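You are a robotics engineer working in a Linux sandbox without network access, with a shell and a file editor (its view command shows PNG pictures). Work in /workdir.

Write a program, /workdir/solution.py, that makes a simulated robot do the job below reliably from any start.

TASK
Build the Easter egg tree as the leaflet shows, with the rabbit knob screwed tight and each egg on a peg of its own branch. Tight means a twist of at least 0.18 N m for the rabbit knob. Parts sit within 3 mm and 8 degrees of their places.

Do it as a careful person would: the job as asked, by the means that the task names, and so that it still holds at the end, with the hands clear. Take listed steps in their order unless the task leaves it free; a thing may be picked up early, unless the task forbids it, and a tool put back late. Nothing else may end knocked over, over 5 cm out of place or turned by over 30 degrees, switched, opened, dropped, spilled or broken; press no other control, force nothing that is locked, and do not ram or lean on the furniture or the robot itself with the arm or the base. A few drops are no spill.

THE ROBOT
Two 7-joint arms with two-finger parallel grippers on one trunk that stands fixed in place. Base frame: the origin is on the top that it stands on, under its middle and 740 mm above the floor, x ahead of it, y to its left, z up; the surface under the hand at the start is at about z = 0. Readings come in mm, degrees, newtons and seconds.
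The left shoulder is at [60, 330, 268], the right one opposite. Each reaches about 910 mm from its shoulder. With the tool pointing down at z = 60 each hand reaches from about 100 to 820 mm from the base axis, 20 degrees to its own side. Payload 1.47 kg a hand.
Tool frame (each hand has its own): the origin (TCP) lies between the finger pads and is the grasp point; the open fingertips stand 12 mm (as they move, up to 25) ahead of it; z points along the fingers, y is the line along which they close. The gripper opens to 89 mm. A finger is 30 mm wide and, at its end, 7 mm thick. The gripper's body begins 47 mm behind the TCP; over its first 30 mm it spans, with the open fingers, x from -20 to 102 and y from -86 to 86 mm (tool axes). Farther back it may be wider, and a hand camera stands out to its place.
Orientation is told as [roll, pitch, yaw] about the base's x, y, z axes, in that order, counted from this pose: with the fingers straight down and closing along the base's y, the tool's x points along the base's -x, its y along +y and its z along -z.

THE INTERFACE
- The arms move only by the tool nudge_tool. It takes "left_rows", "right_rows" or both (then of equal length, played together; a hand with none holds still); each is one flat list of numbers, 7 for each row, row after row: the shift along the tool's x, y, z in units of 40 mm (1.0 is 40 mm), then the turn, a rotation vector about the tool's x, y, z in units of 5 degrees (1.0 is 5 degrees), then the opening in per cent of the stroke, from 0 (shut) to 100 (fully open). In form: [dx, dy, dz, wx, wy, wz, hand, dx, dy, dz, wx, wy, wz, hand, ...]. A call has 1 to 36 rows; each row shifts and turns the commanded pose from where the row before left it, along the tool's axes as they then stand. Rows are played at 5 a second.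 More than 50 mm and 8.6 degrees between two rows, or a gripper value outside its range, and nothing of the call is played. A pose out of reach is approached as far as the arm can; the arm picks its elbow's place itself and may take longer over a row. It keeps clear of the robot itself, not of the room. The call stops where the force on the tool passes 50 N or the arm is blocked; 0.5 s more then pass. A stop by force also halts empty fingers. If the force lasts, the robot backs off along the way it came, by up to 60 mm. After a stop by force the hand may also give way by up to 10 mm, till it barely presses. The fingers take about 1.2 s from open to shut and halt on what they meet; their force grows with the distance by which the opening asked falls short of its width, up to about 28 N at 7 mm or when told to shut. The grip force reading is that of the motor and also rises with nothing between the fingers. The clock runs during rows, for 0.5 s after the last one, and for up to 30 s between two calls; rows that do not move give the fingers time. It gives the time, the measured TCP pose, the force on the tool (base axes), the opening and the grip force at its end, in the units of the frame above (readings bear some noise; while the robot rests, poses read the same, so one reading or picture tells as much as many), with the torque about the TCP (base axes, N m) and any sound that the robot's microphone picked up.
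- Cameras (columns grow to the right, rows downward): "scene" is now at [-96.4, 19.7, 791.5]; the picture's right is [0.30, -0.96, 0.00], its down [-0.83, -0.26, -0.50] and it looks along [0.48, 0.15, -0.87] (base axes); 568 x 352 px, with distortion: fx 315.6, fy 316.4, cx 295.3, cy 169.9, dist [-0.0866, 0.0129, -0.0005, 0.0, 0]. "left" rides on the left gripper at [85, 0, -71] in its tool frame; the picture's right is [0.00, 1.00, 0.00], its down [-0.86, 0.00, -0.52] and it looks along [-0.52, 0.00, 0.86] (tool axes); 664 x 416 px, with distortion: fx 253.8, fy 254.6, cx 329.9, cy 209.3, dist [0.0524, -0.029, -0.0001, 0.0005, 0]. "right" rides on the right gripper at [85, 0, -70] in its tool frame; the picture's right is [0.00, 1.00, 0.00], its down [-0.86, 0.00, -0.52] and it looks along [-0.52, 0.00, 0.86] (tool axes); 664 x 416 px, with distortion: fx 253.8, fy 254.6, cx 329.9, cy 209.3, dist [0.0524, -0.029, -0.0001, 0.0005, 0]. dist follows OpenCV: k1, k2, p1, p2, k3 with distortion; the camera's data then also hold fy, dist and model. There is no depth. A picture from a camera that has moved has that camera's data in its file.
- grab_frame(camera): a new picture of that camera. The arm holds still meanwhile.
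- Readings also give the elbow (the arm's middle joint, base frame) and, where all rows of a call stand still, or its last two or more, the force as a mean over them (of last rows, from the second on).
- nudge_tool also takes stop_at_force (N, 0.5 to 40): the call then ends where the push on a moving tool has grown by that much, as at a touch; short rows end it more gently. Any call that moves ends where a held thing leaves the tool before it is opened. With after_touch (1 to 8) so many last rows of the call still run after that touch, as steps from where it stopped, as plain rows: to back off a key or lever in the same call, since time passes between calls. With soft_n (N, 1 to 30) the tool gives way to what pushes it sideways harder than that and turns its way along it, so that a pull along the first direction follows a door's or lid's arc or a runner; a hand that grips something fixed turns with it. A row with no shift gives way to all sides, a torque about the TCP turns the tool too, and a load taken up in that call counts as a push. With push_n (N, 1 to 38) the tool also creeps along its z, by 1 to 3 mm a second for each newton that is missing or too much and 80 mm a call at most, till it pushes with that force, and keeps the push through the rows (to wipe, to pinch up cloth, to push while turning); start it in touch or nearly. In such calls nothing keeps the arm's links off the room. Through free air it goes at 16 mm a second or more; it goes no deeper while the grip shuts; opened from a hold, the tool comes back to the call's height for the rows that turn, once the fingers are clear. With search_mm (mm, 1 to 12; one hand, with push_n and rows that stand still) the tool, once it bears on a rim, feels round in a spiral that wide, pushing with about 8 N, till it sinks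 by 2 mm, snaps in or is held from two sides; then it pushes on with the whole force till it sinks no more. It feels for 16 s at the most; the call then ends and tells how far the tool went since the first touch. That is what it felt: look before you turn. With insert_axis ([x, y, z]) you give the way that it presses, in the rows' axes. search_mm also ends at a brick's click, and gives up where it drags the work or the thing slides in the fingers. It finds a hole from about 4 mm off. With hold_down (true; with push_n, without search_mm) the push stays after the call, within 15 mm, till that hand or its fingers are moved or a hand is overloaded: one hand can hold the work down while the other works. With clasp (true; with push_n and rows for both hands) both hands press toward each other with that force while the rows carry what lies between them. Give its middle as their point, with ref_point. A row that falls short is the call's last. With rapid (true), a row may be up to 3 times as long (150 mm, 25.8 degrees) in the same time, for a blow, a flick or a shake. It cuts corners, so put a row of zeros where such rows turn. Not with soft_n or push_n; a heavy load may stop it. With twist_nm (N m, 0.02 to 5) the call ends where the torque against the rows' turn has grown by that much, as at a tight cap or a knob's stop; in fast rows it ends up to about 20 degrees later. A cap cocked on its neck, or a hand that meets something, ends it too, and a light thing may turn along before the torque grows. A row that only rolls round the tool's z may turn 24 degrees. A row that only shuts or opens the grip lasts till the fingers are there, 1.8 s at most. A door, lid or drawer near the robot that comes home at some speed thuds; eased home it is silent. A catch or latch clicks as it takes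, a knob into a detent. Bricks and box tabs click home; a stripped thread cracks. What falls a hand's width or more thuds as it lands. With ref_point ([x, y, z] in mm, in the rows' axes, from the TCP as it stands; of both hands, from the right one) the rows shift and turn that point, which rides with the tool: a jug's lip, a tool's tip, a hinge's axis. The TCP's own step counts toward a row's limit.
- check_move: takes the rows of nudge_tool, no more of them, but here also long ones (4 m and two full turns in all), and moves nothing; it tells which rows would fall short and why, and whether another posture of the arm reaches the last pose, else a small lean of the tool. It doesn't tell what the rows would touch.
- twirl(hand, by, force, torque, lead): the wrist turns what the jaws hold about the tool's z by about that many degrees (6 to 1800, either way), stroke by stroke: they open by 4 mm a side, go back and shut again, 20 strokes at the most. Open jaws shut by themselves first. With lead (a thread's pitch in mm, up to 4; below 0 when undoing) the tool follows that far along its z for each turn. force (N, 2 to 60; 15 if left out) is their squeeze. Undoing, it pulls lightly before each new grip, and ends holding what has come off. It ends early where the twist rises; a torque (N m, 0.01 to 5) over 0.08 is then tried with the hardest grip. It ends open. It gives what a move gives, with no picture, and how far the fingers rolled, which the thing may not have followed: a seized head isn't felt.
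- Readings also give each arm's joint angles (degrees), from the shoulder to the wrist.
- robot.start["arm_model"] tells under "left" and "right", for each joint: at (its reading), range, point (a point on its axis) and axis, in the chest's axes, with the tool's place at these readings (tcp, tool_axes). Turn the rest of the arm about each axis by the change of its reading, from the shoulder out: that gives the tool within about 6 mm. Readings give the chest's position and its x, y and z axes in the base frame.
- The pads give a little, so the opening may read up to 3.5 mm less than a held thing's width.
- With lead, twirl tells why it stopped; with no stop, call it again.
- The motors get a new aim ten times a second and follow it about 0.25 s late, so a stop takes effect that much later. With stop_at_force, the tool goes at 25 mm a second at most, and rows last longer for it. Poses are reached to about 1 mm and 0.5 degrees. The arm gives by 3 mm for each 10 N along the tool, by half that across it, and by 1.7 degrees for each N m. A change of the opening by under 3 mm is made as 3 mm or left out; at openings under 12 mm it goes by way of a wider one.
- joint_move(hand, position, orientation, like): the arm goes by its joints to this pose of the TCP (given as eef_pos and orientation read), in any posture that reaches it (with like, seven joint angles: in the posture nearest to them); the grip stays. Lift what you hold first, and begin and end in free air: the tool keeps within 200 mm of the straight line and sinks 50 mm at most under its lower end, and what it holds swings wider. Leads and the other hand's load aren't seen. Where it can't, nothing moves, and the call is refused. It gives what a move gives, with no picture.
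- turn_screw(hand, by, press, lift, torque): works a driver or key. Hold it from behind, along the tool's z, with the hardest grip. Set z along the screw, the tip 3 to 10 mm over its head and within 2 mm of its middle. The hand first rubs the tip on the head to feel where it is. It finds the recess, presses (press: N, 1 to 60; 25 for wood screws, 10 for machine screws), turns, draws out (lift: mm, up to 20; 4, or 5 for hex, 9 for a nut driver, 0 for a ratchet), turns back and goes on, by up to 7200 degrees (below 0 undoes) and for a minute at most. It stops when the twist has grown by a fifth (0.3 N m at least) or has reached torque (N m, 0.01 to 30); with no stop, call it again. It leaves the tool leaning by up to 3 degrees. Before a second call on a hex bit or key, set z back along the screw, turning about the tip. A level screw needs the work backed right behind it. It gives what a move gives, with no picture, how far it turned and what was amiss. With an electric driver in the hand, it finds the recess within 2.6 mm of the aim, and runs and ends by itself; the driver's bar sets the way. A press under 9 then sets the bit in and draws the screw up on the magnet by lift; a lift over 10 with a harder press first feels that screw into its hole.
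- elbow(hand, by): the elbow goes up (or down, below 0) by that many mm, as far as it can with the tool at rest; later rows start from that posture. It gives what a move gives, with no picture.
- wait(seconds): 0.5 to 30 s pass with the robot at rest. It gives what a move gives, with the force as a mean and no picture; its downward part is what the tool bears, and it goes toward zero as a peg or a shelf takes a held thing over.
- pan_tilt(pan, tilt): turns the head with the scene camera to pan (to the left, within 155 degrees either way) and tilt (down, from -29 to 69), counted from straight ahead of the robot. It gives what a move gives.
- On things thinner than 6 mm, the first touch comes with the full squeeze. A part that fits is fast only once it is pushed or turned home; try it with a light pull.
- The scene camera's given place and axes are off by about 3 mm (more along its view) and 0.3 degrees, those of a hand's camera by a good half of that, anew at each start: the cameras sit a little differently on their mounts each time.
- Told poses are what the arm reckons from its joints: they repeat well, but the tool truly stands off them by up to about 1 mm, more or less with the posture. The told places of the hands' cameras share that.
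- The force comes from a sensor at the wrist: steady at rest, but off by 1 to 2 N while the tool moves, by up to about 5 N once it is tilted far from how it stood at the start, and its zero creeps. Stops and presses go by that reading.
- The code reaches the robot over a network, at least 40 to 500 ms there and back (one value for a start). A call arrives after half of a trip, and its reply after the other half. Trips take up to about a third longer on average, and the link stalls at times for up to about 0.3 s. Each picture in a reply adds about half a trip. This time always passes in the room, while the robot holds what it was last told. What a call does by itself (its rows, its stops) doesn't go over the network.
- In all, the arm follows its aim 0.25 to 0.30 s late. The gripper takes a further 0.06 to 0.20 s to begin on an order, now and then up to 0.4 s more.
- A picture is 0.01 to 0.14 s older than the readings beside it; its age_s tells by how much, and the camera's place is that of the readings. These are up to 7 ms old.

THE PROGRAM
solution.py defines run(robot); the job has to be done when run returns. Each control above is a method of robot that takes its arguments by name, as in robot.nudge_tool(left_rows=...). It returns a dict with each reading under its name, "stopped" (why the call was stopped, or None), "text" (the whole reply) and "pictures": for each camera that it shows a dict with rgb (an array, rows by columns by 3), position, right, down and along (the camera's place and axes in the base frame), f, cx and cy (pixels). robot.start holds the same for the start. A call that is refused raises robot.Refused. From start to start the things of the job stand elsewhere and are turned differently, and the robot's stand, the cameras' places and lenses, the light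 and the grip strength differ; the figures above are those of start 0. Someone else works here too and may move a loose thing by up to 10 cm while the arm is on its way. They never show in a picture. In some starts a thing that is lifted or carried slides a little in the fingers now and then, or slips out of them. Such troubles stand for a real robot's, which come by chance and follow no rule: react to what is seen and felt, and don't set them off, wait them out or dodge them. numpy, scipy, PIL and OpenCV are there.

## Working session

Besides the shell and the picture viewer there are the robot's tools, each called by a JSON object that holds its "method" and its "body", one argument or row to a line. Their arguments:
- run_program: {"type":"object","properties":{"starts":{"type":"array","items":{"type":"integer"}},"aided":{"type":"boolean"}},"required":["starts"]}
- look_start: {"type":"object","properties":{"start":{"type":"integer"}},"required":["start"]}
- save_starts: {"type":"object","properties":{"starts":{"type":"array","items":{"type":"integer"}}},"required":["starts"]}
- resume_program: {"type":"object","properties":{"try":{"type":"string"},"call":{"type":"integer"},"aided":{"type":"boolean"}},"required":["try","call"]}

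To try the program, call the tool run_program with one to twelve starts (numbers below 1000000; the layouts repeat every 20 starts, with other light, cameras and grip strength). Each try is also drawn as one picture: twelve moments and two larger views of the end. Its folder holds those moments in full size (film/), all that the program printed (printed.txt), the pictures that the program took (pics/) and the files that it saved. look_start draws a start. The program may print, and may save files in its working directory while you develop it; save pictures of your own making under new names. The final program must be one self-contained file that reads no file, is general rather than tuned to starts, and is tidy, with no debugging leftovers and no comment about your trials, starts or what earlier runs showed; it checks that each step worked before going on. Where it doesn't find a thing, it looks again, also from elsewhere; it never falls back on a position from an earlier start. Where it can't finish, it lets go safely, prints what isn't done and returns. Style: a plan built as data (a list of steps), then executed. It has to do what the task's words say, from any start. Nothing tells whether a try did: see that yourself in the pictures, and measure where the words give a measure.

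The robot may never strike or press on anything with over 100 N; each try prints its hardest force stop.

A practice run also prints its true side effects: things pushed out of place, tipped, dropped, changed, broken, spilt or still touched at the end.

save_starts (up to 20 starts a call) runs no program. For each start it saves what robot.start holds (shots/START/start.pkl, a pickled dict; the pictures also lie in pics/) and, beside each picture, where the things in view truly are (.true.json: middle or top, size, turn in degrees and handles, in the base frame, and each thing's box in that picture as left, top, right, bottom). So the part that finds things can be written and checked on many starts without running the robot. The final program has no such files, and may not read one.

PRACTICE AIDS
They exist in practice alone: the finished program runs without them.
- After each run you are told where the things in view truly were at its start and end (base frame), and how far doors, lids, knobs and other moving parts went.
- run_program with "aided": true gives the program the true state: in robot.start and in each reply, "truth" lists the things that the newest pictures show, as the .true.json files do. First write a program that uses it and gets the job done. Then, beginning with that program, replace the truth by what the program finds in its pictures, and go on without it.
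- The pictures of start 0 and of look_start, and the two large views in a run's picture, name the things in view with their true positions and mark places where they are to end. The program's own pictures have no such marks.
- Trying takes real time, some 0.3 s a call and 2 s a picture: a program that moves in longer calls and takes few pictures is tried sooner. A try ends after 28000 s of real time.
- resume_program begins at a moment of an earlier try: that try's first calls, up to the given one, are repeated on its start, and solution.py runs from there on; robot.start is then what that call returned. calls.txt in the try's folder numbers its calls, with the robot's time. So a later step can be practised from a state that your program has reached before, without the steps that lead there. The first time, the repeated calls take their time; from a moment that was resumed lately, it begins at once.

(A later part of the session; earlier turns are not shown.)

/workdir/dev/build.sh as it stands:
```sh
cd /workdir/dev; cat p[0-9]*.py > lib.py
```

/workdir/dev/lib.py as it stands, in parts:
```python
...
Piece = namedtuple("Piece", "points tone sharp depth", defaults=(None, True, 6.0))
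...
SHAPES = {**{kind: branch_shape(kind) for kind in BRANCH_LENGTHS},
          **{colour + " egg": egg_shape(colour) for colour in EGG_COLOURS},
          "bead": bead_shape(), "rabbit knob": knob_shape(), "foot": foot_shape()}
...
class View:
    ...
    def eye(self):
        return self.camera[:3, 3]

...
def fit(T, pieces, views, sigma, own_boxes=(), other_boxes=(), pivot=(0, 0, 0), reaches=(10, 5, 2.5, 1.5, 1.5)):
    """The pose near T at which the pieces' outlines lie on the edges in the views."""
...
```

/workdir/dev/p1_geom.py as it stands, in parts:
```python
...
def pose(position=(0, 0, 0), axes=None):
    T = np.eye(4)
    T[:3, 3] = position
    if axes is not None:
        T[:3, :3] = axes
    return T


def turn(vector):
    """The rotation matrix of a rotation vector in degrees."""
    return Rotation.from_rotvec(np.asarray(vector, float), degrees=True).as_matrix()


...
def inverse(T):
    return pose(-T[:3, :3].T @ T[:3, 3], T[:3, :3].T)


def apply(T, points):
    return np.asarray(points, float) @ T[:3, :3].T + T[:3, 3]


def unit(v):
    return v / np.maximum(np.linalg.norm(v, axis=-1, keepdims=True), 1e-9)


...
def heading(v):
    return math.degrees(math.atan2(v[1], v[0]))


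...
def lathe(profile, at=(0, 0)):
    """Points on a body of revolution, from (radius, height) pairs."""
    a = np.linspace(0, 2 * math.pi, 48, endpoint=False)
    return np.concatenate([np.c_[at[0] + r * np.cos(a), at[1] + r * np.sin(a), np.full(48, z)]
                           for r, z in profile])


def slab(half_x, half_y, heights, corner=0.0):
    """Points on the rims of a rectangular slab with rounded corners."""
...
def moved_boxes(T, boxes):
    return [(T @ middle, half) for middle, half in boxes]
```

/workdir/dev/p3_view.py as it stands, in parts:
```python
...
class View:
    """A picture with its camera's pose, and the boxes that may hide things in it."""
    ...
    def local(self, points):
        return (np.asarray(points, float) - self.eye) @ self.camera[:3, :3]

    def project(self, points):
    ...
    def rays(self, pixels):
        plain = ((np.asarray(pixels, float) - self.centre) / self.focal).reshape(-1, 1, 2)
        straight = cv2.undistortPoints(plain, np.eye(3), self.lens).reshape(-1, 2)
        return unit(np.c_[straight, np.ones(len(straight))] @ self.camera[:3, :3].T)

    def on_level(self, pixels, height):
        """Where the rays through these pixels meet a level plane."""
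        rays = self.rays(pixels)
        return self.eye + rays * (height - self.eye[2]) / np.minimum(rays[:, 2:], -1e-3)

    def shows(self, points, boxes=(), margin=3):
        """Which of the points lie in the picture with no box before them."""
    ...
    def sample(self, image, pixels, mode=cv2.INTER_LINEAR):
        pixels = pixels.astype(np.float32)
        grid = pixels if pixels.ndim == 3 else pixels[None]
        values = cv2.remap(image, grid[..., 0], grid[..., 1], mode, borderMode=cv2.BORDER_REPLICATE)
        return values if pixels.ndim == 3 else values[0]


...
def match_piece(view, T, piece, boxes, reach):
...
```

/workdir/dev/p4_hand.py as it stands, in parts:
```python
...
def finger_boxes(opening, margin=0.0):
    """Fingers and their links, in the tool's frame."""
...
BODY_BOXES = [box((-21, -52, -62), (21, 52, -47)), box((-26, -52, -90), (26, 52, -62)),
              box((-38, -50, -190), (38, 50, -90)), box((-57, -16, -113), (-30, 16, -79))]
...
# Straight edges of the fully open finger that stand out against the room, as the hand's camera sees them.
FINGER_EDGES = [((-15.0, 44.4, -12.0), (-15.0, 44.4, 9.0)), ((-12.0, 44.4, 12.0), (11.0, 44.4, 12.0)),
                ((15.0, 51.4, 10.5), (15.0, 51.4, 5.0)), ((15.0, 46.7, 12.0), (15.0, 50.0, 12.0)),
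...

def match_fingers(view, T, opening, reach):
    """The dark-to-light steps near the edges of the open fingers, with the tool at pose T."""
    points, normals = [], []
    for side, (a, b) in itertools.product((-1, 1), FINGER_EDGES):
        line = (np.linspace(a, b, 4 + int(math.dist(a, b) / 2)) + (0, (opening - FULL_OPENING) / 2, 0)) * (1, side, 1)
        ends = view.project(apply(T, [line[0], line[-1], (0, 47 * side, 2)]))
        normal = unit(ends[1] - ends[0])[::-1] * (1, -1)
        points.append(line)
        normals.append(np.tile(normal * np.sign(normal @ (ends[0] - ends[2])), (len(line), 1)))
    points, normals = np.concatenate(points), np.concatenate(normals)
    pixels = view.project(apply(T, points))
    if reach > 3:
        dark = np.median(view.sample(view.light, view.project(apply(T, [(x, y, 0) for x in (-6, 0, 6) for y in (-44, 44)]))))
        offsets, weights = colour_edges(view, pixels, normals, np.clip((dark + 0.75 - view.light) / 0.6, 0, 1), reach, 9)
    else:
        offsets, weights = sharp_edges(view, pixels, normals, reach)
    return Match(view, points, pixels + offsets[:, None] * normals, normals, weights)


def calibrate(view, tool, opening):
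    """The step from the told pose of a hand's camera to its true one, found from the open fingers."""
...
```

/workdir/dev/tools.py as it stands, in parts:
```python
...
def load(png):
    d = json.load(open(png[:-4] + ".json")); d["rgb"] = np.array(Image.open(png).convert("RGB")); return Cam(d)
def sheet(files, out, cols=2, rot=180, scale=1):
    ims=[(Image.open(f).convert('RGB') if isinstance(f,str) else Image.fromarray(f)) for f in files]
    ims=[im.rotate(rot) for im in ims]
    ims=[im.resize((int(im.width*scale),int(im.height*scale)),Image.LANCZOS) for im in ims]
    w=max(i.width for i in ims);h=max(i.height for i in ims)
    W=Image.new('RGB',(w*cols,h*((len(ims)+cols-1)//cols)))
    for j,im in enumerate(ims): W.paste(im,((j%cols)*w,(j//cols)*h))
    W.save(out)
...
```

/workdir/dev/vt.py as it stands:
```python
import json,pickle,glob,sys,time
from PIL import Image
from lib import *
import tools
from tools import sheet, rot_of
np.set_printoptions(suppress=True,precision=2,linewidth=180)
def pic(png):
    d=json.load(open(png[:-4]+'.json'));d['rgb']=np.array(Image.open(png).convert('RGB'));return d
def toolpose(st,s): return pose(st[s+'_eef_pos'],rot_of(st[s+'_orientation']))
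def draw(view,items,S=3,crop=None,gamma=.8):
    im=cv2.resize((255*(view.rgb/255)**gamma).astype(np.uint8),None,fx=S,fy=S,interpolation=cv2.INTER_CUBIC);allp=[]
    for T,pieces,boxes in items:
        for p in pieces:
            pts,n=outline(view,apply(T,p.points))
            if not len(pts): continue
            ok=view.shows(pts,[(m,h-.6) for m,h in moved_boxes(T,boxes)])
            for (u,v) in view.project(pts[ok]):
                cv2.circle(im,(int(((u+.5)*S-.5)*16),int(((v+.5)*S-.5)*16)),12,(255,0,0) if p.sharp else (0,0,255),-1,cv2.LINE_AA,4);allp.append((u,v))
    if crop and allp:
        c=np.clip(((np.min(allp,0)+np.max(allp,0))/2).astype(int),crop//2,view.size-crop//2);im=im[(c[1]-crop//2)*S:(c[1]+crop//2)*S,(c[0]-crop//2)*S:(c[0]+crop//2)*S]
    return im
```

View /workdir/start0/pics/000_scene.png

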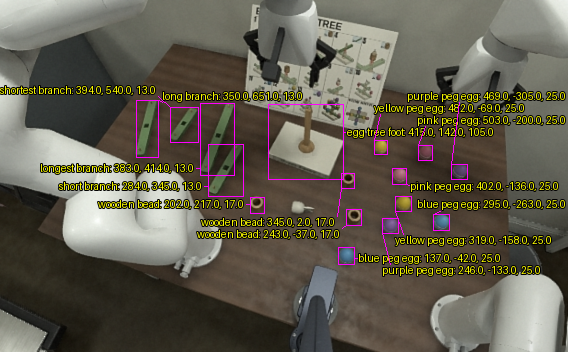

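```bash
cd /workdir; cat shots/0/pics/000_scene.true.json | python3 -c "
import json,sys
d=json.load(sys.stdin)
print(type(d))
for k in (d if isinstance(d,list) else d.items()): print(k)
"; ls runs/005_start0 runs/005_start0/pics | head -100; python3 -c "
import pickle
st=pickle.load(open('shots/0/start.pkl','rb'))
print(st.keys()); print(st['arm_model']); print(st['text'])"
```

```text
<class 'dict'>
('time_s', 0.0)
('things', [{'name': 'egg tree foot', 'centre': [415.0, 142.0, 105.0], 'size': [190.0, 130.0, 209.0], 'yaw': -96.0, 'tilt': 0, 'foot_top_z': [0.0, 209.0], 'box': [268, 104, 343, 179]}, {'name': 'longest branch', 'centre': [383.0, 414.0, 13.0], 'size': [260.0, 28.0, 25.0], 'yaw': 7.0, 'tilt': 0, 'foot_top_z': [0.0, 25.0], 'box': [200, 103, 234, 175]}, {'name': 'wooden bead', 'centre': [345.0, 2.0, 17.0], 'size': [34.0, 32.0, 34.0], 'yaw': 91.0, 'tilt': 0, 'foot_top_z': [0.0, 34.0], 'box': [341, 173, 354, 188]}, {'name': 'pink peg egg', 'centre': [402.0, -136.0, 25.0], 'size': [38.0, 38.0, 50.0], 'yaw': -86.0, 'tilt': 0, 'foot_top_z': [0.0, 50.0], 'box': [392, 168, 406, 184]}, {'name': 'pink peg egg', 'centre': [503.0, -200.0, 25.0], 'size': [38.0, 38.0, 50.0], 'yaw': -98.0, 'tilt': 0, 'foot_top_z': [0.0, 50.0], 'box': [418, 145, 432, 160]}, {'name': 'long branch', 'centre': [350.0, 651.0, 13.0], 'size': [218.0, 28.0, 25.0], 'yaw': -160.0, 'tilt': 0, 'foot_top_z': [0.0, 25.0], 'box': [136, 100, 158, 157]}, {'name': 'wooden bead', 'centre': [243.0, -37.0, 17.0], 'size': [34.0, 32.0, 34.0], 'yaw': 82.0, 'tilt': 0, 'foot_top_z': [0.0, 34.0], 'box': [346, 209, 361, 225]}, {'name': 'blue peg egg', 'centre': [295.0, -263.0, 25.0], 'size': [38.0, 38.0, 50.0], 'yaw': 132.0, 'tilt': 0, 'foot_top_z': [0.0, 50.0], 'box': [433, 214, 449, 230]}, {'name': 'blue peg egg', 'centre':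 [137.0, -42.0, 25.0], 'size': [38.0, 38.0, 50.0], 'yaw': -175.0, 'tilt': 0, 'foot_top_z': [0.0, 50.0], 'box': [338, 247, 354, 264]}, {'name': 'short branch', 'centre': [284.0, 345.0, 13.0], 'size': [170.0, 28.0, 25.0], 'yaw': -4.0, 'tilt': 0, 'foot_top_z': [0.0, 25.0], 'box': [208, 144, 243, 196]}, {'name': 'wooden bead', 'centre': [202.0, 217.0, 17.0], 'size': [34.0, 32.0, 34.0], 'yaw': 77.0, 'tilt': 0, 'foot_top_z': [0.0, 34.0], 'box': [250, 197, 264, 213]}, {'name': 'yellow peg egg', 'centre': [319.0, -158.0, 25.0], 'size': [38.0, 38.0, 50.0], 'yaw': 175.0, 'tilt': 0, 'foot_top_z': [0.0, 50.0], 'box': [395, 196, 411, 211]}, {'name': 'yellow peg egg', 'centre': [482.0, -69.0, 25.0], 'size': [38.0, 38.0, 50.0], 'yaw': 48.0, 'tilt': 0, 'foot_top_z': [0.0, 50.0], 'box': [374, 140, 387, 154]}, {'name': 'shortest branch', 'centre': [394.0, 540.0, 13.0], 'size': [130.0, 28.0, 25.0], 'yaw': 177.0, 'tilt': 0, 'foot_top_z': [0.0, 25.0], 'box': [170, 107, 198, 142]}, {'name': 'purple peg egg', 'centre': [246.0, -133.0, 25.0], 'size': [38.0, 38.0, 50.0], 'yaw': -177.0, 'tilt': 0, 'foot_top_z': [0.0, 50.0], 'box': [382, 218, 398, 233]}, {'name': 'purple peg egg', 'centre': [469.0, -305.0, 25.0], 'size': [38.0, 38.0, 50.0], 'yaw': 152.0, 'tilt': 0, 'foot_top_z': [0.0, 50.0], 'box': [451, 164, 467, 179]}])
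runs/005_start0:
calls.txt
film
film.png
pics
printed.txt
solution.py

runs/005_start0/pics:
000_left.json
000_left.png
000_right.json
000_right.png
000_scene.json
000_scene.png
002_left.json
002_left.png
004_left.json
004_left.png
006_left.json
006_left.png
009_left.json
009_left.png
011_left.json
011_left.png
013_left.json
013_left.png
017_left.json
017_left.png
019_left.json
019_left.png
024_left.json
024_left.png
026_left.json
026_left.png
029_left.json
029_left.png
031_left.json
031_left.png
033_left.json
033_left.png
035_left.json
035_left.png
040_left.json
040_left.png
042_left.json
042_left.png
045_left.json
045_left.png
047_left.json
047_left.png
049_left.json
049_left.png
051_left.json
051_left.png
053_left.json
053_left.png
057_right.json
057_right.png
059_right.json
059_right.png
061_right.json
061_right.png
063_right.json
063_right.png
dict_keys(['stopped', 'text', 't', 'left_eef_pos', 'left_orientation', 'left_force', 'left_moment', 'left_gripper_width', 'left_grasp_force', 'left_joint angles', 'left_elbow', 'right_eef_pos', 'right_orientation', 'right_force', 'right_moment', 'right_gripper_width', 'right_grasp_force', 'right_joint angles', 'right_elbow', 'chest position', 'chest axes', 'head pan, tilt', 'pictures', 'arm_model'])
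{'left': {'at': [61.36, -31.12, -23.65, 121.69, -11.99, 87.31, -138.61], 'range': [[-175.0, 175.0], [-116.0, 118.0], [-175.0, 175.0], [-3.0, 181.0], [-175.0, 175.0], [-95.0, 178.0], [-175.0, 175.0]], 'point': [[60.0, 330.0, 0.0], [60.0, 330.0, 0.0], [-12.6, 462.9, 250.9], [25.6, 436.9, 275.7], [295.6, 220.4, 335.4], [295.6, 220.4, 335.4], [352.7, 170.2, 238.4]], 'axis': [[0.0, 0.0, -1.0], [0.8776, 0.4794, 0.0], [0.2478, -0.4536, -0.8561], [0.6393, 0.7405, -0.2073], [-0.7496, 0.6603, 0.0468], [0.661, 0.7504, 0.0002], [-0.0002, 0.0, 1.0]], 'slides': [False, False, False, False, False, False, False], 'tcp': [352.7, 170.2, 88.6], 'tool_axes': [[-1.0, -0.0002, -0.0002], [-0.0002, 1.0, 0.0], [0.0002, 0.0, -1.0]]}, 'right': {'at': [82.27, -29.5, -48.46, 120.29, -21.96, 80.95, -138.66], 'range': [[-175.0, 175.0], [-116.0, 118.0], [-175.0, 175.0], [-3.0, 181.0], [-175.0, 175.0], [-95.0, 178.0], [-175.0, 175.0]], 'point': [[60.0, -330.0, 0.0], [60.0, -330.0, 0.0], [40.6, -473.0, 255.1], [83.6, -448.2, 272.2], [365.0, -238.8, 289.4], [365.0, -238.8, 289.4], [422.0, -188.6, 192.5]], 'axis': [[0.0, 0.0, 1.0], [-0.9909, 0.1346, 0.0], [-0.0663, -0.4879, 0.8704], [-0.5695, 0.7348, 0.3685], [0.7409, 0.653, -0.157], [-0.6613, 0.7501, -0.0009], [0.0008, -0.0004, -1.0]], 'slides': [False, False, False, False, False, False, False], 'tcp': [422.2, -188.6, 42.7], 'tool_axes': [[-1.0, -0.001, -0.0008], [-0.001, 1.0, -0.0004], [0.0008, -0.0004, -1.0]]}}
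t: 0.0
left_eef_pos: [352.8, 170.1, 356.6]
left_orientation: [0.0, 0.0, 0.0]
left_force: [0.0, 0.0, 0.0]
left_moment: [0.0, 0.0, 0.0]
left_gripper_width: 88.8
left_grasp_force: 0.2
left_joint angles: [61.4, -31.1, -23.6, 121.7, -12.0, 87.3, -138.6]
left_elbow: [26.0, 437.1, 544.3]
right_eef_pos: [422.1, -188.5, 310.5]
right_orientation: [0.0, 0.0, 0.1]
right_force: [0.0, 0.0, 0.0]
right_moment: [0.0, 0.0, 0.0]
right_gripper_width: 88.8
right_grasp_force: 0.0
right_joint angles: [82.3, -29.5, -48.5, 120.3, -22.0, 80.9, -138.7]
right_elbow: [83.9, -448.1, 540.0]
chest position: [-0.1, 0.1, 268.0]
chest axes: [[1.0, 0.0, 0.0], [0.0, 1.0, 0.0], [0.0, 0.0, 1.0]]
head pan, tilt: [17.2, 60.1]
```

```bash
cd /workdir/dev; python3 - <<'E'
s=open('p4_hand.py').read()
a=s.index('FINGER_EDGES = ');b=s.index('def match_fingers')
s=s[:a]+'''FINGER_EDGES = [((-13.74, 44.4, -12.0), (-13.74, 44.4, 9.0)), ((-12.0, 44.4, 10.53), (11.0, 44.4, 10.53)),
                ((15.62, 52.02, 10.5), (15.62, 52.02, 5.0)), ((15.62, 46.7, 10.53), (15.62, 50.0, 10.53)),
                ((15.62, 52.75, -2.0), (15.62, 52.75, -20.0))]


'''+s[b:]
open('p4_hand.py','w').write(s)
E
sh build.sh
cat > t_fit.py <<'E'
from vt import *
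st=pickle.load(open('../shots/0/start.pkl','rb'))
def tone_of(v):
    g=np.array([(x,y,0) for x in np.linspace(130,500,20) for y in np.linspace(-440,440,40)],float)
    g=g[v.shows(g)]
    return np.median(v.sample(v.chroma,v.project(g)),0)
C={};TT={}
s5={s:pic(f'../runs/005_start0/pics/000_{s}.png') for s in ('left','right')}
for s in ('left','right'):
    v=View(st['pictures'][s]);C[s],f=calibrate(v,toolpose(st,s),88.8);TT[s]=tone_of(v);print(s,C[s][:3,3],f.support,TT[s])
MOUNT={s:inverse(toolpose(st,s))@View(st['pictures'][s]).told for s in C}
def V(n,s='left',run='005_start0'):
    v=View(pic(f'../runs/{run}/pics/{n:03d}_{s}.png'),C[s],TT[s]);v.tool=v.told@inverse(MOUNT[s]);v.screens=moved_boxes(v.tool,finger_boxes(88.8,2)+BODY_BOXES);return v
def show(T): return np.r_[T[:3,3],Rotation.from_matrix(T[:3,:3]).as_euler('xyz',degrees=True)]
if __name__=='__main__':
    ims=[]
    for kind,T0,ns,s in (('foot',pose((418,140,0),turn((0,0,-93))),(2,4,6,9,11,13,17,19),'left'),('short branch',pose((287,342,0),turn((0,0,-2))),(24,26,29,31,33,35),'left'),('bead',pose((205,214,0)),(51,53),'left')):
        sh=SHAPES[kind];vs=[V(n,s) for n in ns]
        for n,v in zip(ns,vs):
            t=time.time();f=fit(T0,sh.pieces,[v],(8,8,0,0,0,6),sh.boxes);print(kind,n,v.eye,show(f.pose),round(f.support,2),f.count,f.spread,round(time.time()-t,2))
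            ims.append(draw(v,[(f.pose,sh.pieces,sh.boxes)],2,200))
        f=fit(T0,sh.pieces,vs,(8,8,5,2,2,6),sh.boxes);print('all',show(f.pose),f.support,f.spread)
    sheet(ims,'../pics/a.png',4)
E
python3 t_fit.py
```

```text
left [0.93 1.47 1.5 ] 0.9339622641509434 [ 0.16 -0.19]
right [1.07 2.07 1.61] 0.9056603773584906 [ 0.12 -0.15]
foot 2 [376.92 147.01 302.77] [414.28 141.75   0.     0.     0.   -96.1 ] 0.9 242 [0.07 0.06 0.   0.   0.   0.07] 0.1
foot 4 [331.42 152.12 310.19] [414.76 142.08   0.     0.     0.   -96.16] 0.91 257 [0.08 0.06 0.   0.   0.   0.08] 0.08
foot 6 [416.92 142.02 306.18] [414.22 142.     0.     0.     0.   -96.15] 0.84 165 [0.07 0.07 0.   0.   0.   0.11] 0.08
foot 9 [380.91 184.22 304.68] [414.25 141.78   0.     0.     0.   -96.12] 0.88 219 [0.07 0.08 0.   0.   0.   0.09] 0.08
foot 11 [411.35 196.52 304.59] [414.02 142.27   0.     0.     0.   -96.2 ] 0.88 222 [0.06 0.13 0.   0.   0.   0.09] 0.08
foot 13 [410.54 198.41 305.68] [414.45 142.05   0.     0.     0.   -96.18] 0.86 225 [0.06 0.1  0.   0.   0.   0.09] 0.08
foot 17 [281.   156.54 236.81] [414.2  141.6    0.     0.     0.   -96.13] 0.91 159 [0.11 0.05 0.   0.   0.   0.11] 0.08
foot 19 [281.6  157.34 170.92] [415.34 141.53   0.     0.     0.   -96.2 ] 0.88 282 [0.14 0.04 0.   0.   0.   0.12] 0.08
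all [414.29 141.8   -0.12   0.12   0.02 -96.12] 0.7930839002267573 [0.04 0.04 0.07 0.02 0.02 0.03]
short branch 24 [201.   351.38 160.87] [283.62 344.82   0.     0.     0.    -4.21] 0.8 219 [0.1  0.05 0.   0.   0.   0.06] 0.07
short branch 26 [270.9  347.28 119.68] [282.49 344.73   0.     0.     0.    -4.36] 0.75 219 [0.27 0.05 0.   0.   0.   0.07] 0.07
short branch 29 [200.59 351.19 111.28] [283.84 345.1    0.     0.     0.    -4.1 ] 0.62 278 [0.05 0.04 0.   0.   0.   0.05] 0.07
short branch 31 [227.08 404.28 121.08] [283.76 345.32   0.     0.     0.    -3.97] 0.71 256 [0.09 0.05 0.   0.   0.   0.06] 0.07
short branch 33 [227.67 403.15 121.37] [283.65 345.37   0.     0.     0.    -4.12] 0.76 255 [0.08 0.04 0.   0.   0.   0.06] 0.07
short branch 35 [228.76 401.53 121.96] [283.69 345.01   0.     0.     0.    -4.1 ] 0.77 255 [0.08 0.04 0.   0.   0.   0.05] 0.07
all [283.5  344.92  -1.23   0.69   0.29  -4.31] 0.812751677852349 [0.03 0.05 0.05 0.17 0.05 0.02]
bead 51 [203.9  228.18 131.28] [201.64 216.1    0.     0.     0.    -0.73] 0.47 141 [0.06 0.06 0.   0.   0.   3.81] 0.06
bead 53 [204.3  228.08 131.37] [201.63 216.15   0.     0.     0.    -0.81] 0.41 141 [0.06 0.07 0.   0.   0.   3.79] 0.07
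all [201.02 217.67   5.25   0.75   0.05  -0.34] 0.959866220735786 [0.52 0.54 0.15 0.94 0.94 1.59]
```

View /workdir/pics/a.png

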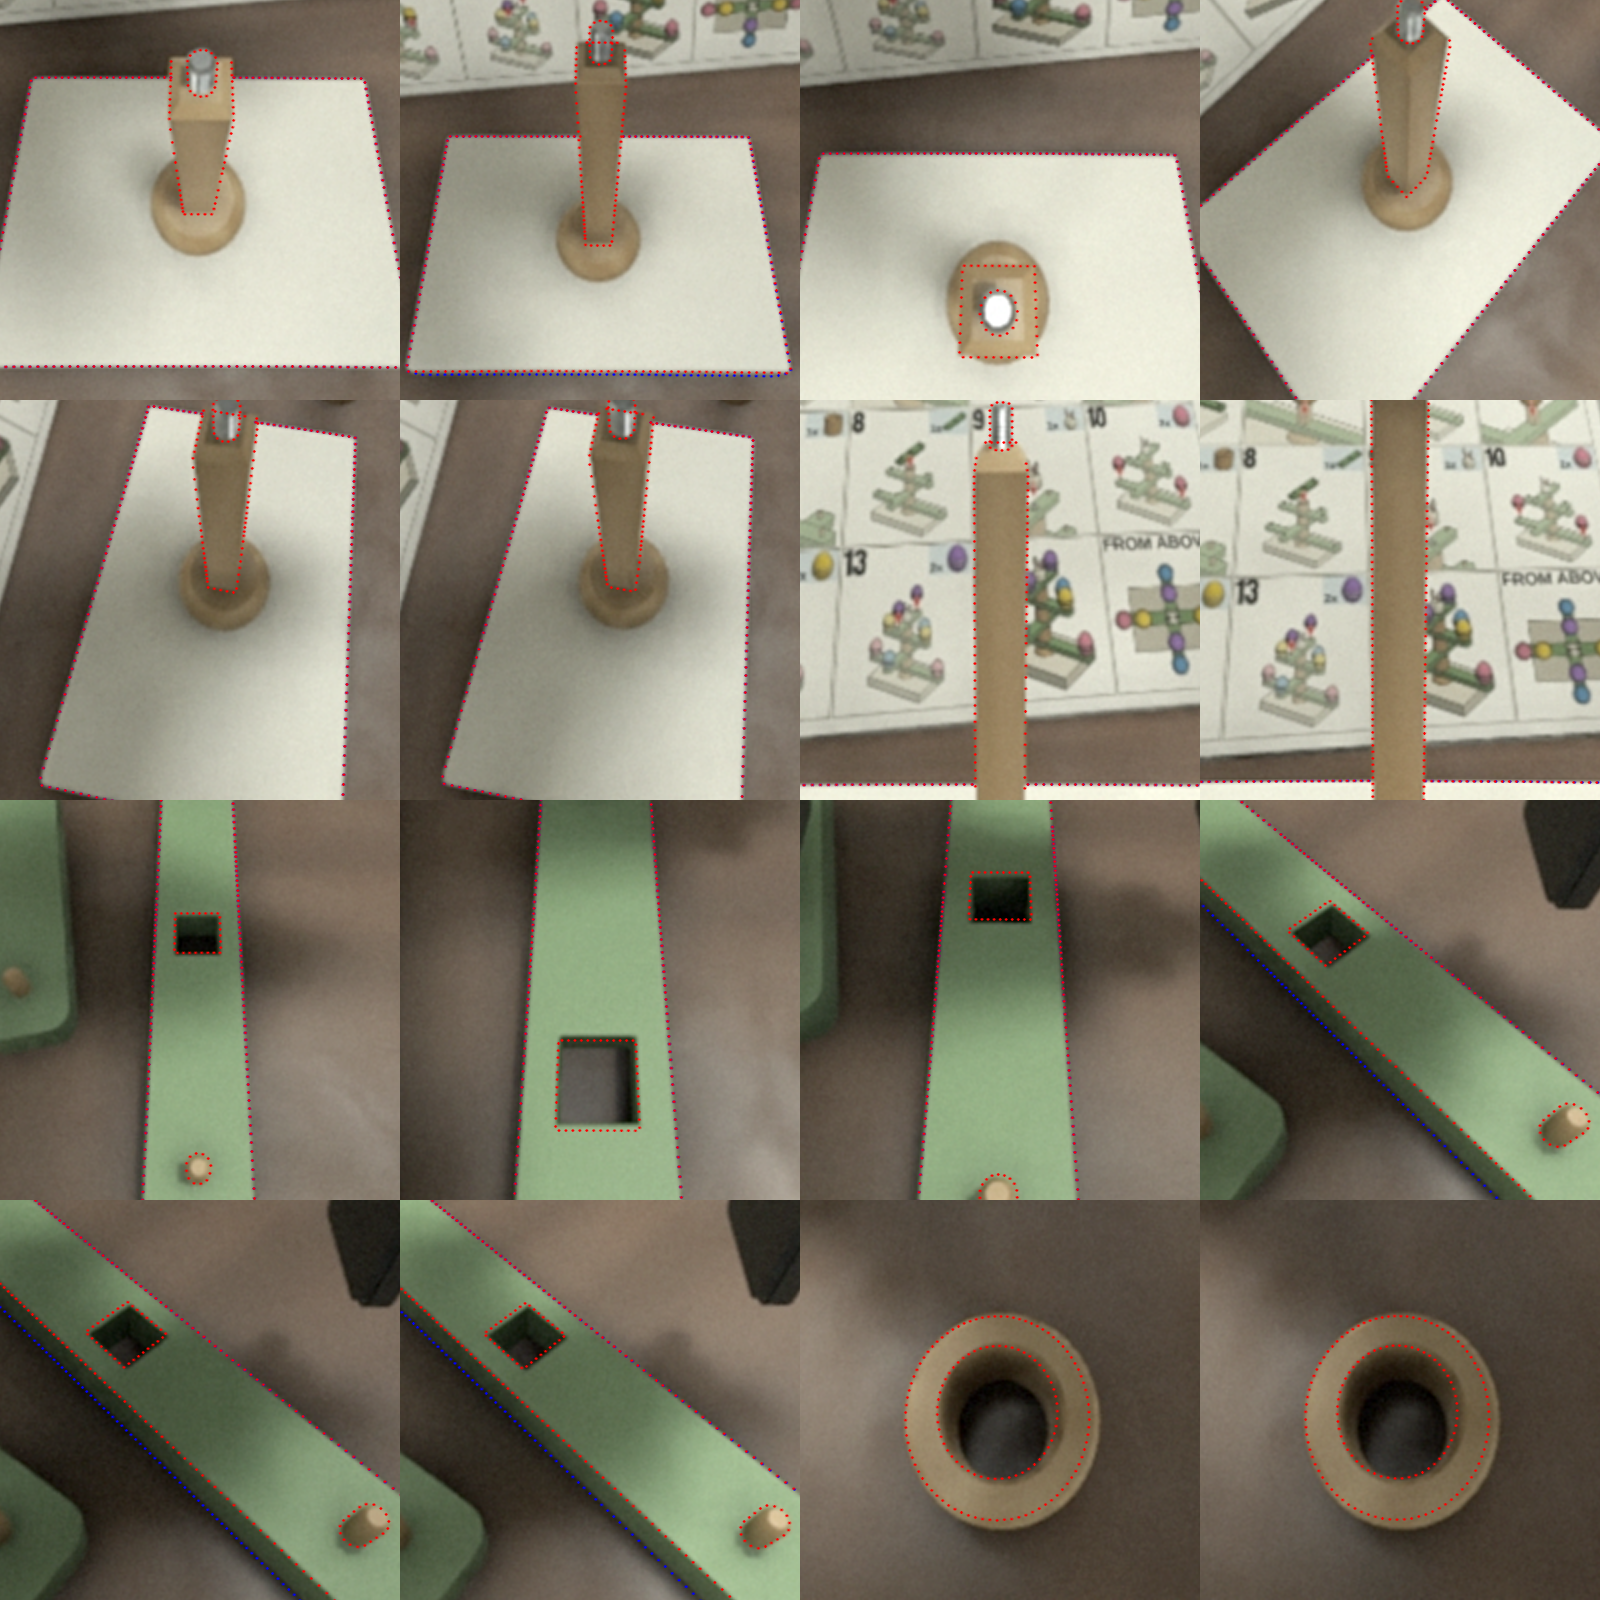

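```bash
cd /workdir/dev; cat > t_dim.py <<'E'
from t_fit import *
from scipy.optimize import least_squares
def dimfit(make,x0,views_of,reaches=(2.9,2.9,2,1.5,1.5),prior=None):
    """make(x)-> list of (T,pieces,boxes) one per group; views_of: list of lists"""
    x=np.array(x0,float)
    for reach in reaches:
        M=[]
        for g,((T,pieces,boxes),vs) in enumerate(zip(make(x),views_of)):
            for v in vs:
                for k,p in enumerate(pieces):
                    m=match_piece(v,T,p,[(a,h-.6) for a,h in moved_boxes(T,boxes)],reach)
                    if m is not None: M.append((g,k,v,m))
        def res(x):
            G=make(x);out=[]
            for g,k,v,m in M:
                T,pieces,_=G[g];P=apply(T,pieces[k].points);l=v.local(P);P=P[l[:,2]>15];l=l[l[:,2]>15];uv=l[:,:2]/l[:,2:]
                e=v.local(v.eye+v.rays(m.pixels));e=e[:,:2]/e[:,2:]
                h=uv[cv2.convexHull((1000*uv).astype(np.float32),returnPoints=False).ravel()];d=np.roll(h,-1,0)-h;n=unit(np.c_[d[:,1],-d[:,0]])
                out.append(np.sqrt(m.weights)*((e[:,None]-h)*n).sum(-1).max(1)*v.focal[0])
            if prior is not None: out.append((x-np.array(x0))*prior)
            return np.concatenate(out)
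        r=least_squares(res,x,loss='cauchy',f_scale=max(.3,reach/4),diff_step=None,x_scale=1);x=r.x
    print(np.round(x,2),'med',np.median(abs(r.fun)).round(2),len(r.fun));return x
if __name__=='__main__':
    def br(x):
        px,py,yaw,h,hw,hl,hole,pr,pt,reach=x
        pg=lambda s:Piece(lathe([(pr,h),(pr,pt-1),(pr-1,pt)],(s*reach,0)))
        return [(pose((px,py,0),turn((0,0,yaw))),[Piece(slab(hl,hw,(h,),6)),Piece(slab(hole,hole,(h,))),pg(1),pg(-1)],[])]
    dimfit(br,[283.6,345,-4.2,14,14,85,7.7,3,25,70],[[V(n) for n in (24,26,29,31,33,35)]])
    def be(x):
        px,py,R,r=x
        return [(pose((px,py,0)),[Piece(lathe([(R,0),(R,34)])),Piece(lathe([(r,34)]))],[])]
    dimfit(be,[201.5,216.5,16.7,11],[[V(n) for n in (51,53)]])
    def ft(x):
        px,py,yaw,hx,hy,h,w,z1,z2,w2,sr,st=x
        post=np.r_[slab(w,w,np.arange(36,188,12)),slab(w,w,(z1,)),slab(w2,w2,(z2,))]
        return [(pose((px,py,0),turn((0,0,yaw))),[Piece(slab(hx,hy,(h,),1)),Piece(post),Piece(lathe([(sr,z2),(sr,st-1),(sr-.8,st)]))],SHAPES['foot'].boxes)]
    dimfit(ft,[414.3,141.8,-96.1,95,65,24,7,192,197,4.5,3,209],[[V(n) for n in (2,4,6,9,11,13,17,19)]])
    ims=[]
    for n in (40,42,45,47,49): 
        v=V(n);c=v.project(np.array([185,95,15.]));print(n,v.eye,c);ims.append(v.rgb.astype(np.uint8))
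    for n in (57,59,61,63): v=V(n,'right');print(n,v.eye);ims.append(v.rgb.astype(np.uint8))
    sheet(ims,'../pics/a.png',3)
E
python3 t_dim.py
```

```text
left [0.93 1.47 1.5 ] 0.9339622641509434 [ 0.16 -0.19]
right [1.07 2.07 1.61] 0.9056603773584906 [ 0.12 -0.15]
[283.29 344.81  -4.23  13.94  13.91  84.55   7.41   2.85  24.79  69.91] med 0.3 1486
[200.86 216.62  16.89  11.16] med 0.11 300
[414.17 141.8  -96.16  94.69  64.69  24.77   6.85 194.52 197.22   3.95   2.66 209.05] med 0.27 1762
40 [196.52 122.89 124.99] [246.84  40.9 ]
42 [139.72 141.18 125.67] [268.26 192.74]
45 [239.48 194.79 125.28] [283.94 272.02]
47 [225.4  136.59 125.97] [274.09 183.04]
49 [239.   183.88 126.08] [284.74 259.72]
57 [ 235.81 -157.63  220.49]
59 [ 306.71 -157.33  142.89]
61 [ 235.72 -156.95  141.79]
63 [ 196.01 -157.53  142.29]
```

View /workdir/pics/a.png

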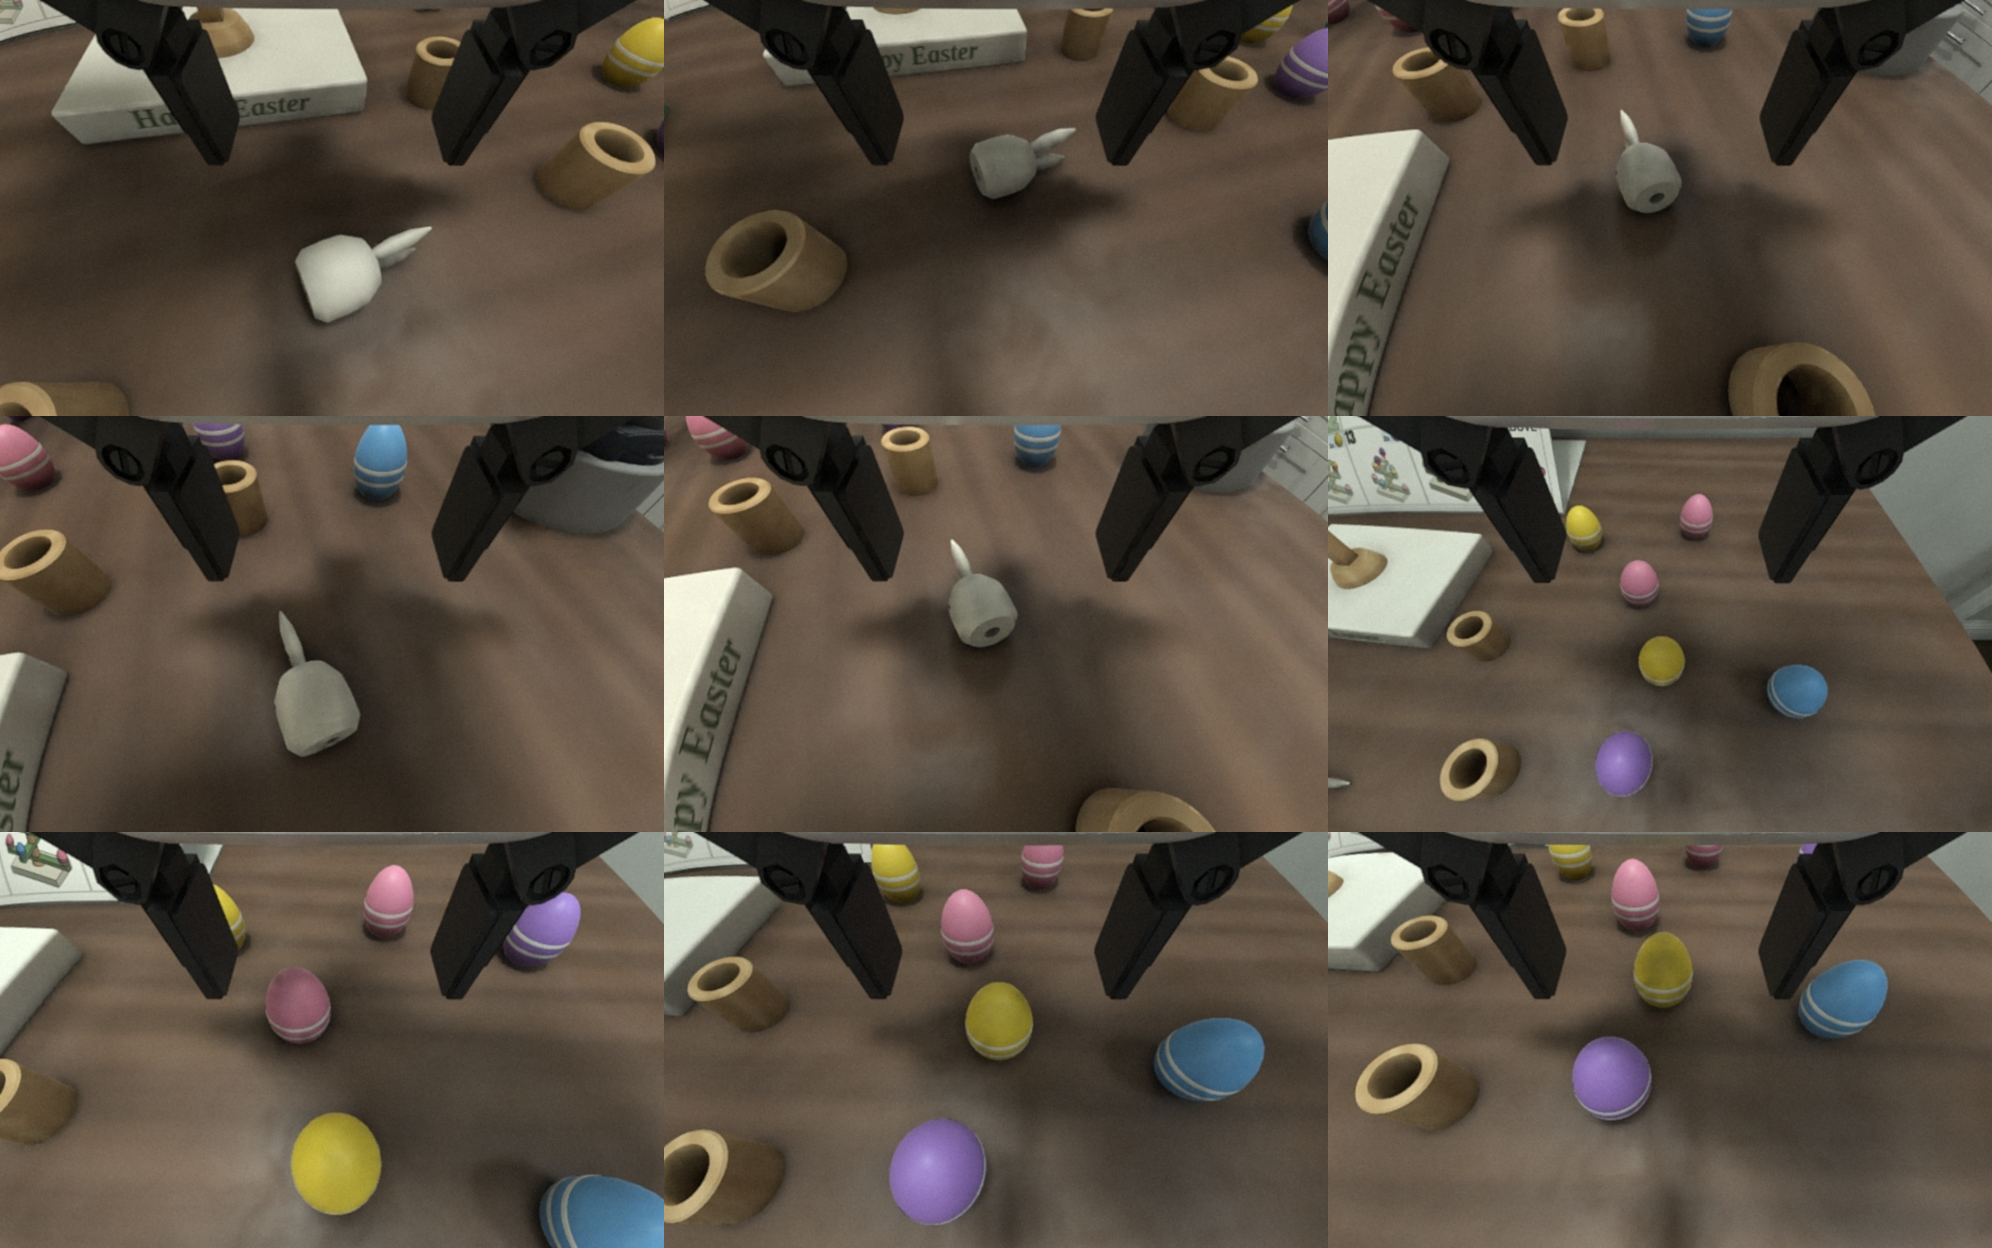

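```bash
cd /workdir/dev; cat > t_dim2.py <<'E'
from t_dim import *
vs=[V(n,'right') for n in (57,59,61,63)]
E={'yellow egg':(319,-158),'pink egg':(402,-136),'purple egg':(246,-133),'blue egg':(295,-263)}
P=[]
for k,p in E.items():
    f=fit(pose((*p,0)),SHAPES[k].pieces,vs,(8,8,0,0,0,0));print(k,show(f.pose),f.support);P+=list(f.pose[:2,3])
Zs=np.array([0,3,7,12,17,22,27,32,37,42,46,48.7])
r0=np.interp(Zs,[z for r,z in EGG_PROFILE],[r for r,z in EGG_PROFILE])
def eg(x):
    pr=list(zip(x[9:],Zs))+[(0,x[8])];pc=[Piece(lathe(pr))]
    return [(pose((x[2*i],x[2*i+1],0)),pc,[]) for i in range(4)]
x=dimfit(eg,P+[50]+list(r0),[vs]*4,prior=.5)
ims=[draw(v,[g],5,110) for v in vs[1:] for g in eg(x)]
sheet(ims,'../pics/a.png',4,scale=.8)
kv=[V(n) for n in (40,42,45,47,49)]
ims=[]
for v in kv:
    c=v.project(np.array([222,115,15.])).astype(int);ims.append(cv2.resize((255*(v.rgb/255)**.7).astype(np.uint8)[max(0,c[1]-80):c[1]+80,c[0]-90:c[0]+90],None,fx=3.6,fy=3.6,interpolation=cv2.INTER_CUBIC))
    print(v.on_level(np.array([[664-340,416-275]]),15))
sheet(ims,'../pics/b.png',3)
E
python3 t_dim2.py
```

```text
left [0.93 1.47 1.5 ] 0.9339622641509434 [ 0.16 -0.19]
right [1.07 2.07 1.61] 0.9056603773584906 [ 0.12 -0.15]
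yellow egg [ 318.6  -158.33    0.      0.      0.      0.  ] 0.7564575645756457
pink egg [ 400.5  -136.12    0.      0.      0.      0.  ] 0.7961165048543689
purple egg [ 245.43 -132.85    0.      0.      0.      0.  ] 0.7075471698113207
blue egg [ 294.3  -262.69    0.      0.      0.      0.  ] 0.735
[ 319.04 -158.33  401.33 -136.04  245.66 -132.78  294.57 -263.32   50.     11.08   14.4    16.63   18.71   18.68   19.29   18.3    17.05   14.93   11.89    8.08    3.81] med 0.23 916
[[226.88 110.54  15.  ]]
[[169.1  128.85  15.  ]]
[[228.74 164.35  15.  ]]
[[213.9  107.21  15.  ]]
[[227.48 153.88  15.  ]]
```

View /workdir/pics/a.png

```text
read_image /workdir/pics/a.png failed: ret.returncode=1, ret.stderr=b'convert: the picture is 10624x4992 pixels; each side may be at most 4096\n'
```

View /workdir/pics/b.png

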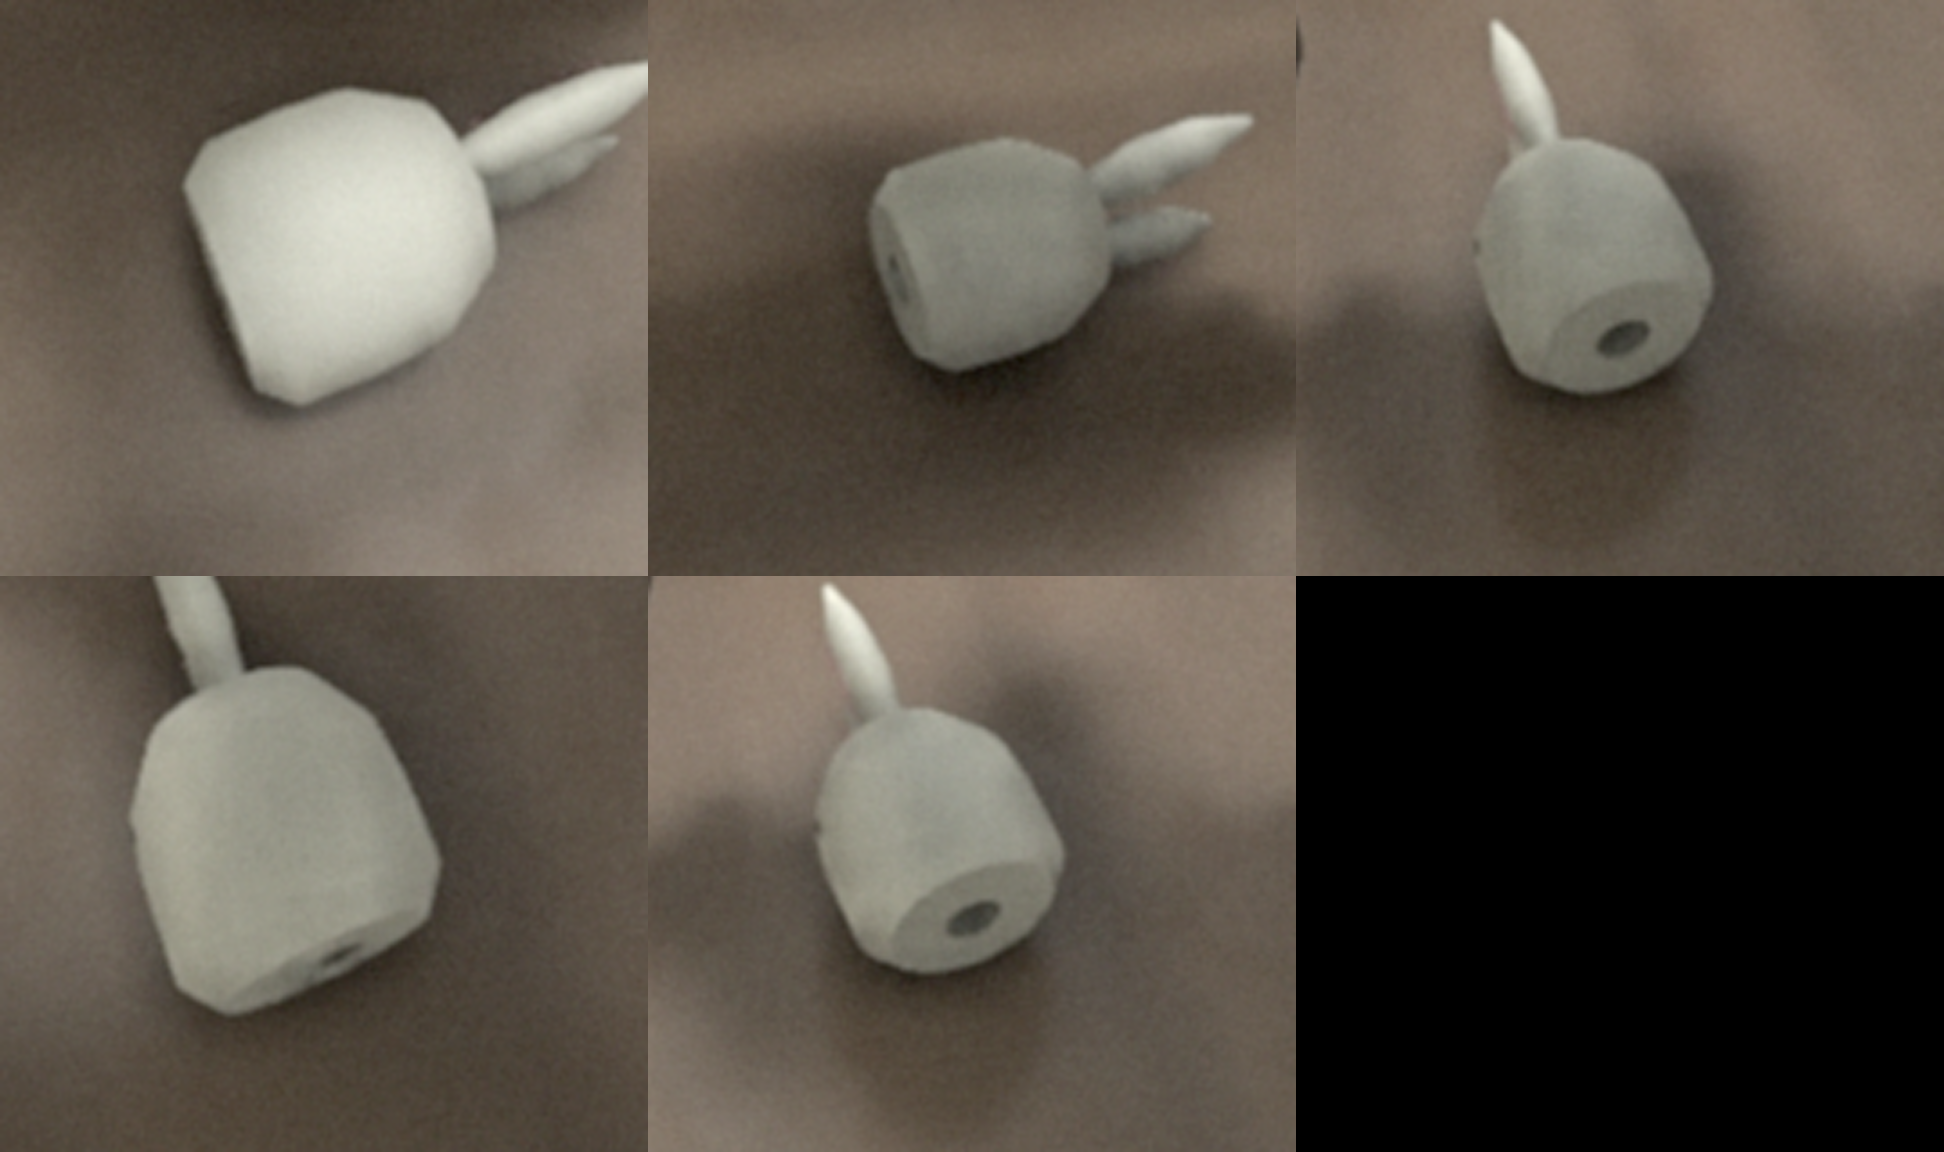

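```bash
cd /workdir/dev; sed -i 's/allp.append((u,v))/allp.append((u,v))/; s/    if crop and allp:/    if crop and not allp: return im[:crop*S,:crop*S]\n    if crop and allp:/' vt.py; cat > t_dim3.py <<'E'
from t_dim import *
kv=[V(n) for n in (40,42,45,47,49)]
def lying(c,h,tilt=0): 
    R=turn((0,0,h))@turn((0,90-tilt,0));return pose(c,R)@pose((0,0,-15))
sh=SHAPES['rabbit knob']
f=fit(lying((226,112,15.5),-65),sh.pieces,kv,(8,8,1,3,3,15),pivot=(0,0,15));print(apply(f.pose,(0,0,15)),f.pose[:3,2],f.support)
c=apply(f.pose,(0,0,15))
def kn(x):
    r0,r1,z1,r2,z2,r3,z3,r4,z4=x[5:]
    return [(lying(x[:3],x[3],x[4]),[Piece(lathe([(r0,0),(r1,z1),(r2,z2),(r3,z3),(r4,z4)]))],[])]
x=dimfit(kn,[*c,heading(f.pose[:3,2]),0,12.5,16,4,15.5,21,11,28,5,32],[kv],reaches=(2.9,2.9,2.9,2,1.5,1.5),prior=.3)
sheet([draw(v,kn(x),4,140) for v in kv],'../pics/a.png',3)
T=kn(x)[0][0]
def tri(obs):
    A=np.zeros((3,3));b=np.zeros(3)
    for c,uv in obs:
        d=c.rays(np.array([uv],float))[0];M=np.eye(3)-np.outer(d,d);A+=M;b+=M@c.eye
    return np.linalg.solve(A,b)
def px(i,x,y):
    c=kv[i].project(np.array([222,115,15.])).astype(int);return (c[0]+90-x/3.6-.5,c[1]+80-y/3.6-.5)
print(apply(inverse(T),tri([(kv[1],px(1,1252-648,120)),(kv[2],px(2,1494-1296,20)),(kv[4],px(4,828-648,584-576))])))
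print(apply(inverse(T),tri([(kv[1],px(1,1212-648,218)),(kv[0],px(0,619,141))])))
print(apply(inverse(T),tri([(kv[1],px(1,897-648,268)),(kv[2],px(2,1624-1296,339)),(kv[4],px(4,974-648,917-576))])))
E
python3 t_dim3.py
```

```text
left [0.93 1.47 1.5 ] 0.9339622641509434 [ 0.16 -0.19]
right [1.07 2.07 1.61] 0.9056603773584906 [ 0.12 -0.15]
[225.74 110.95  16.32] [ 0.11 -0.99 -0.01] 0.6127320954907162
[225.76 110.56  16.35 -83.55  -2.18  12.63  15.81   4.26  15.81  21.03  11.    28.    11.05  29.83] med 0.28 392
[-11.92  -0.15  58.35]
[ 9.78  0.13 57.67]
[-1.94  0.4  -0.9 ]
```

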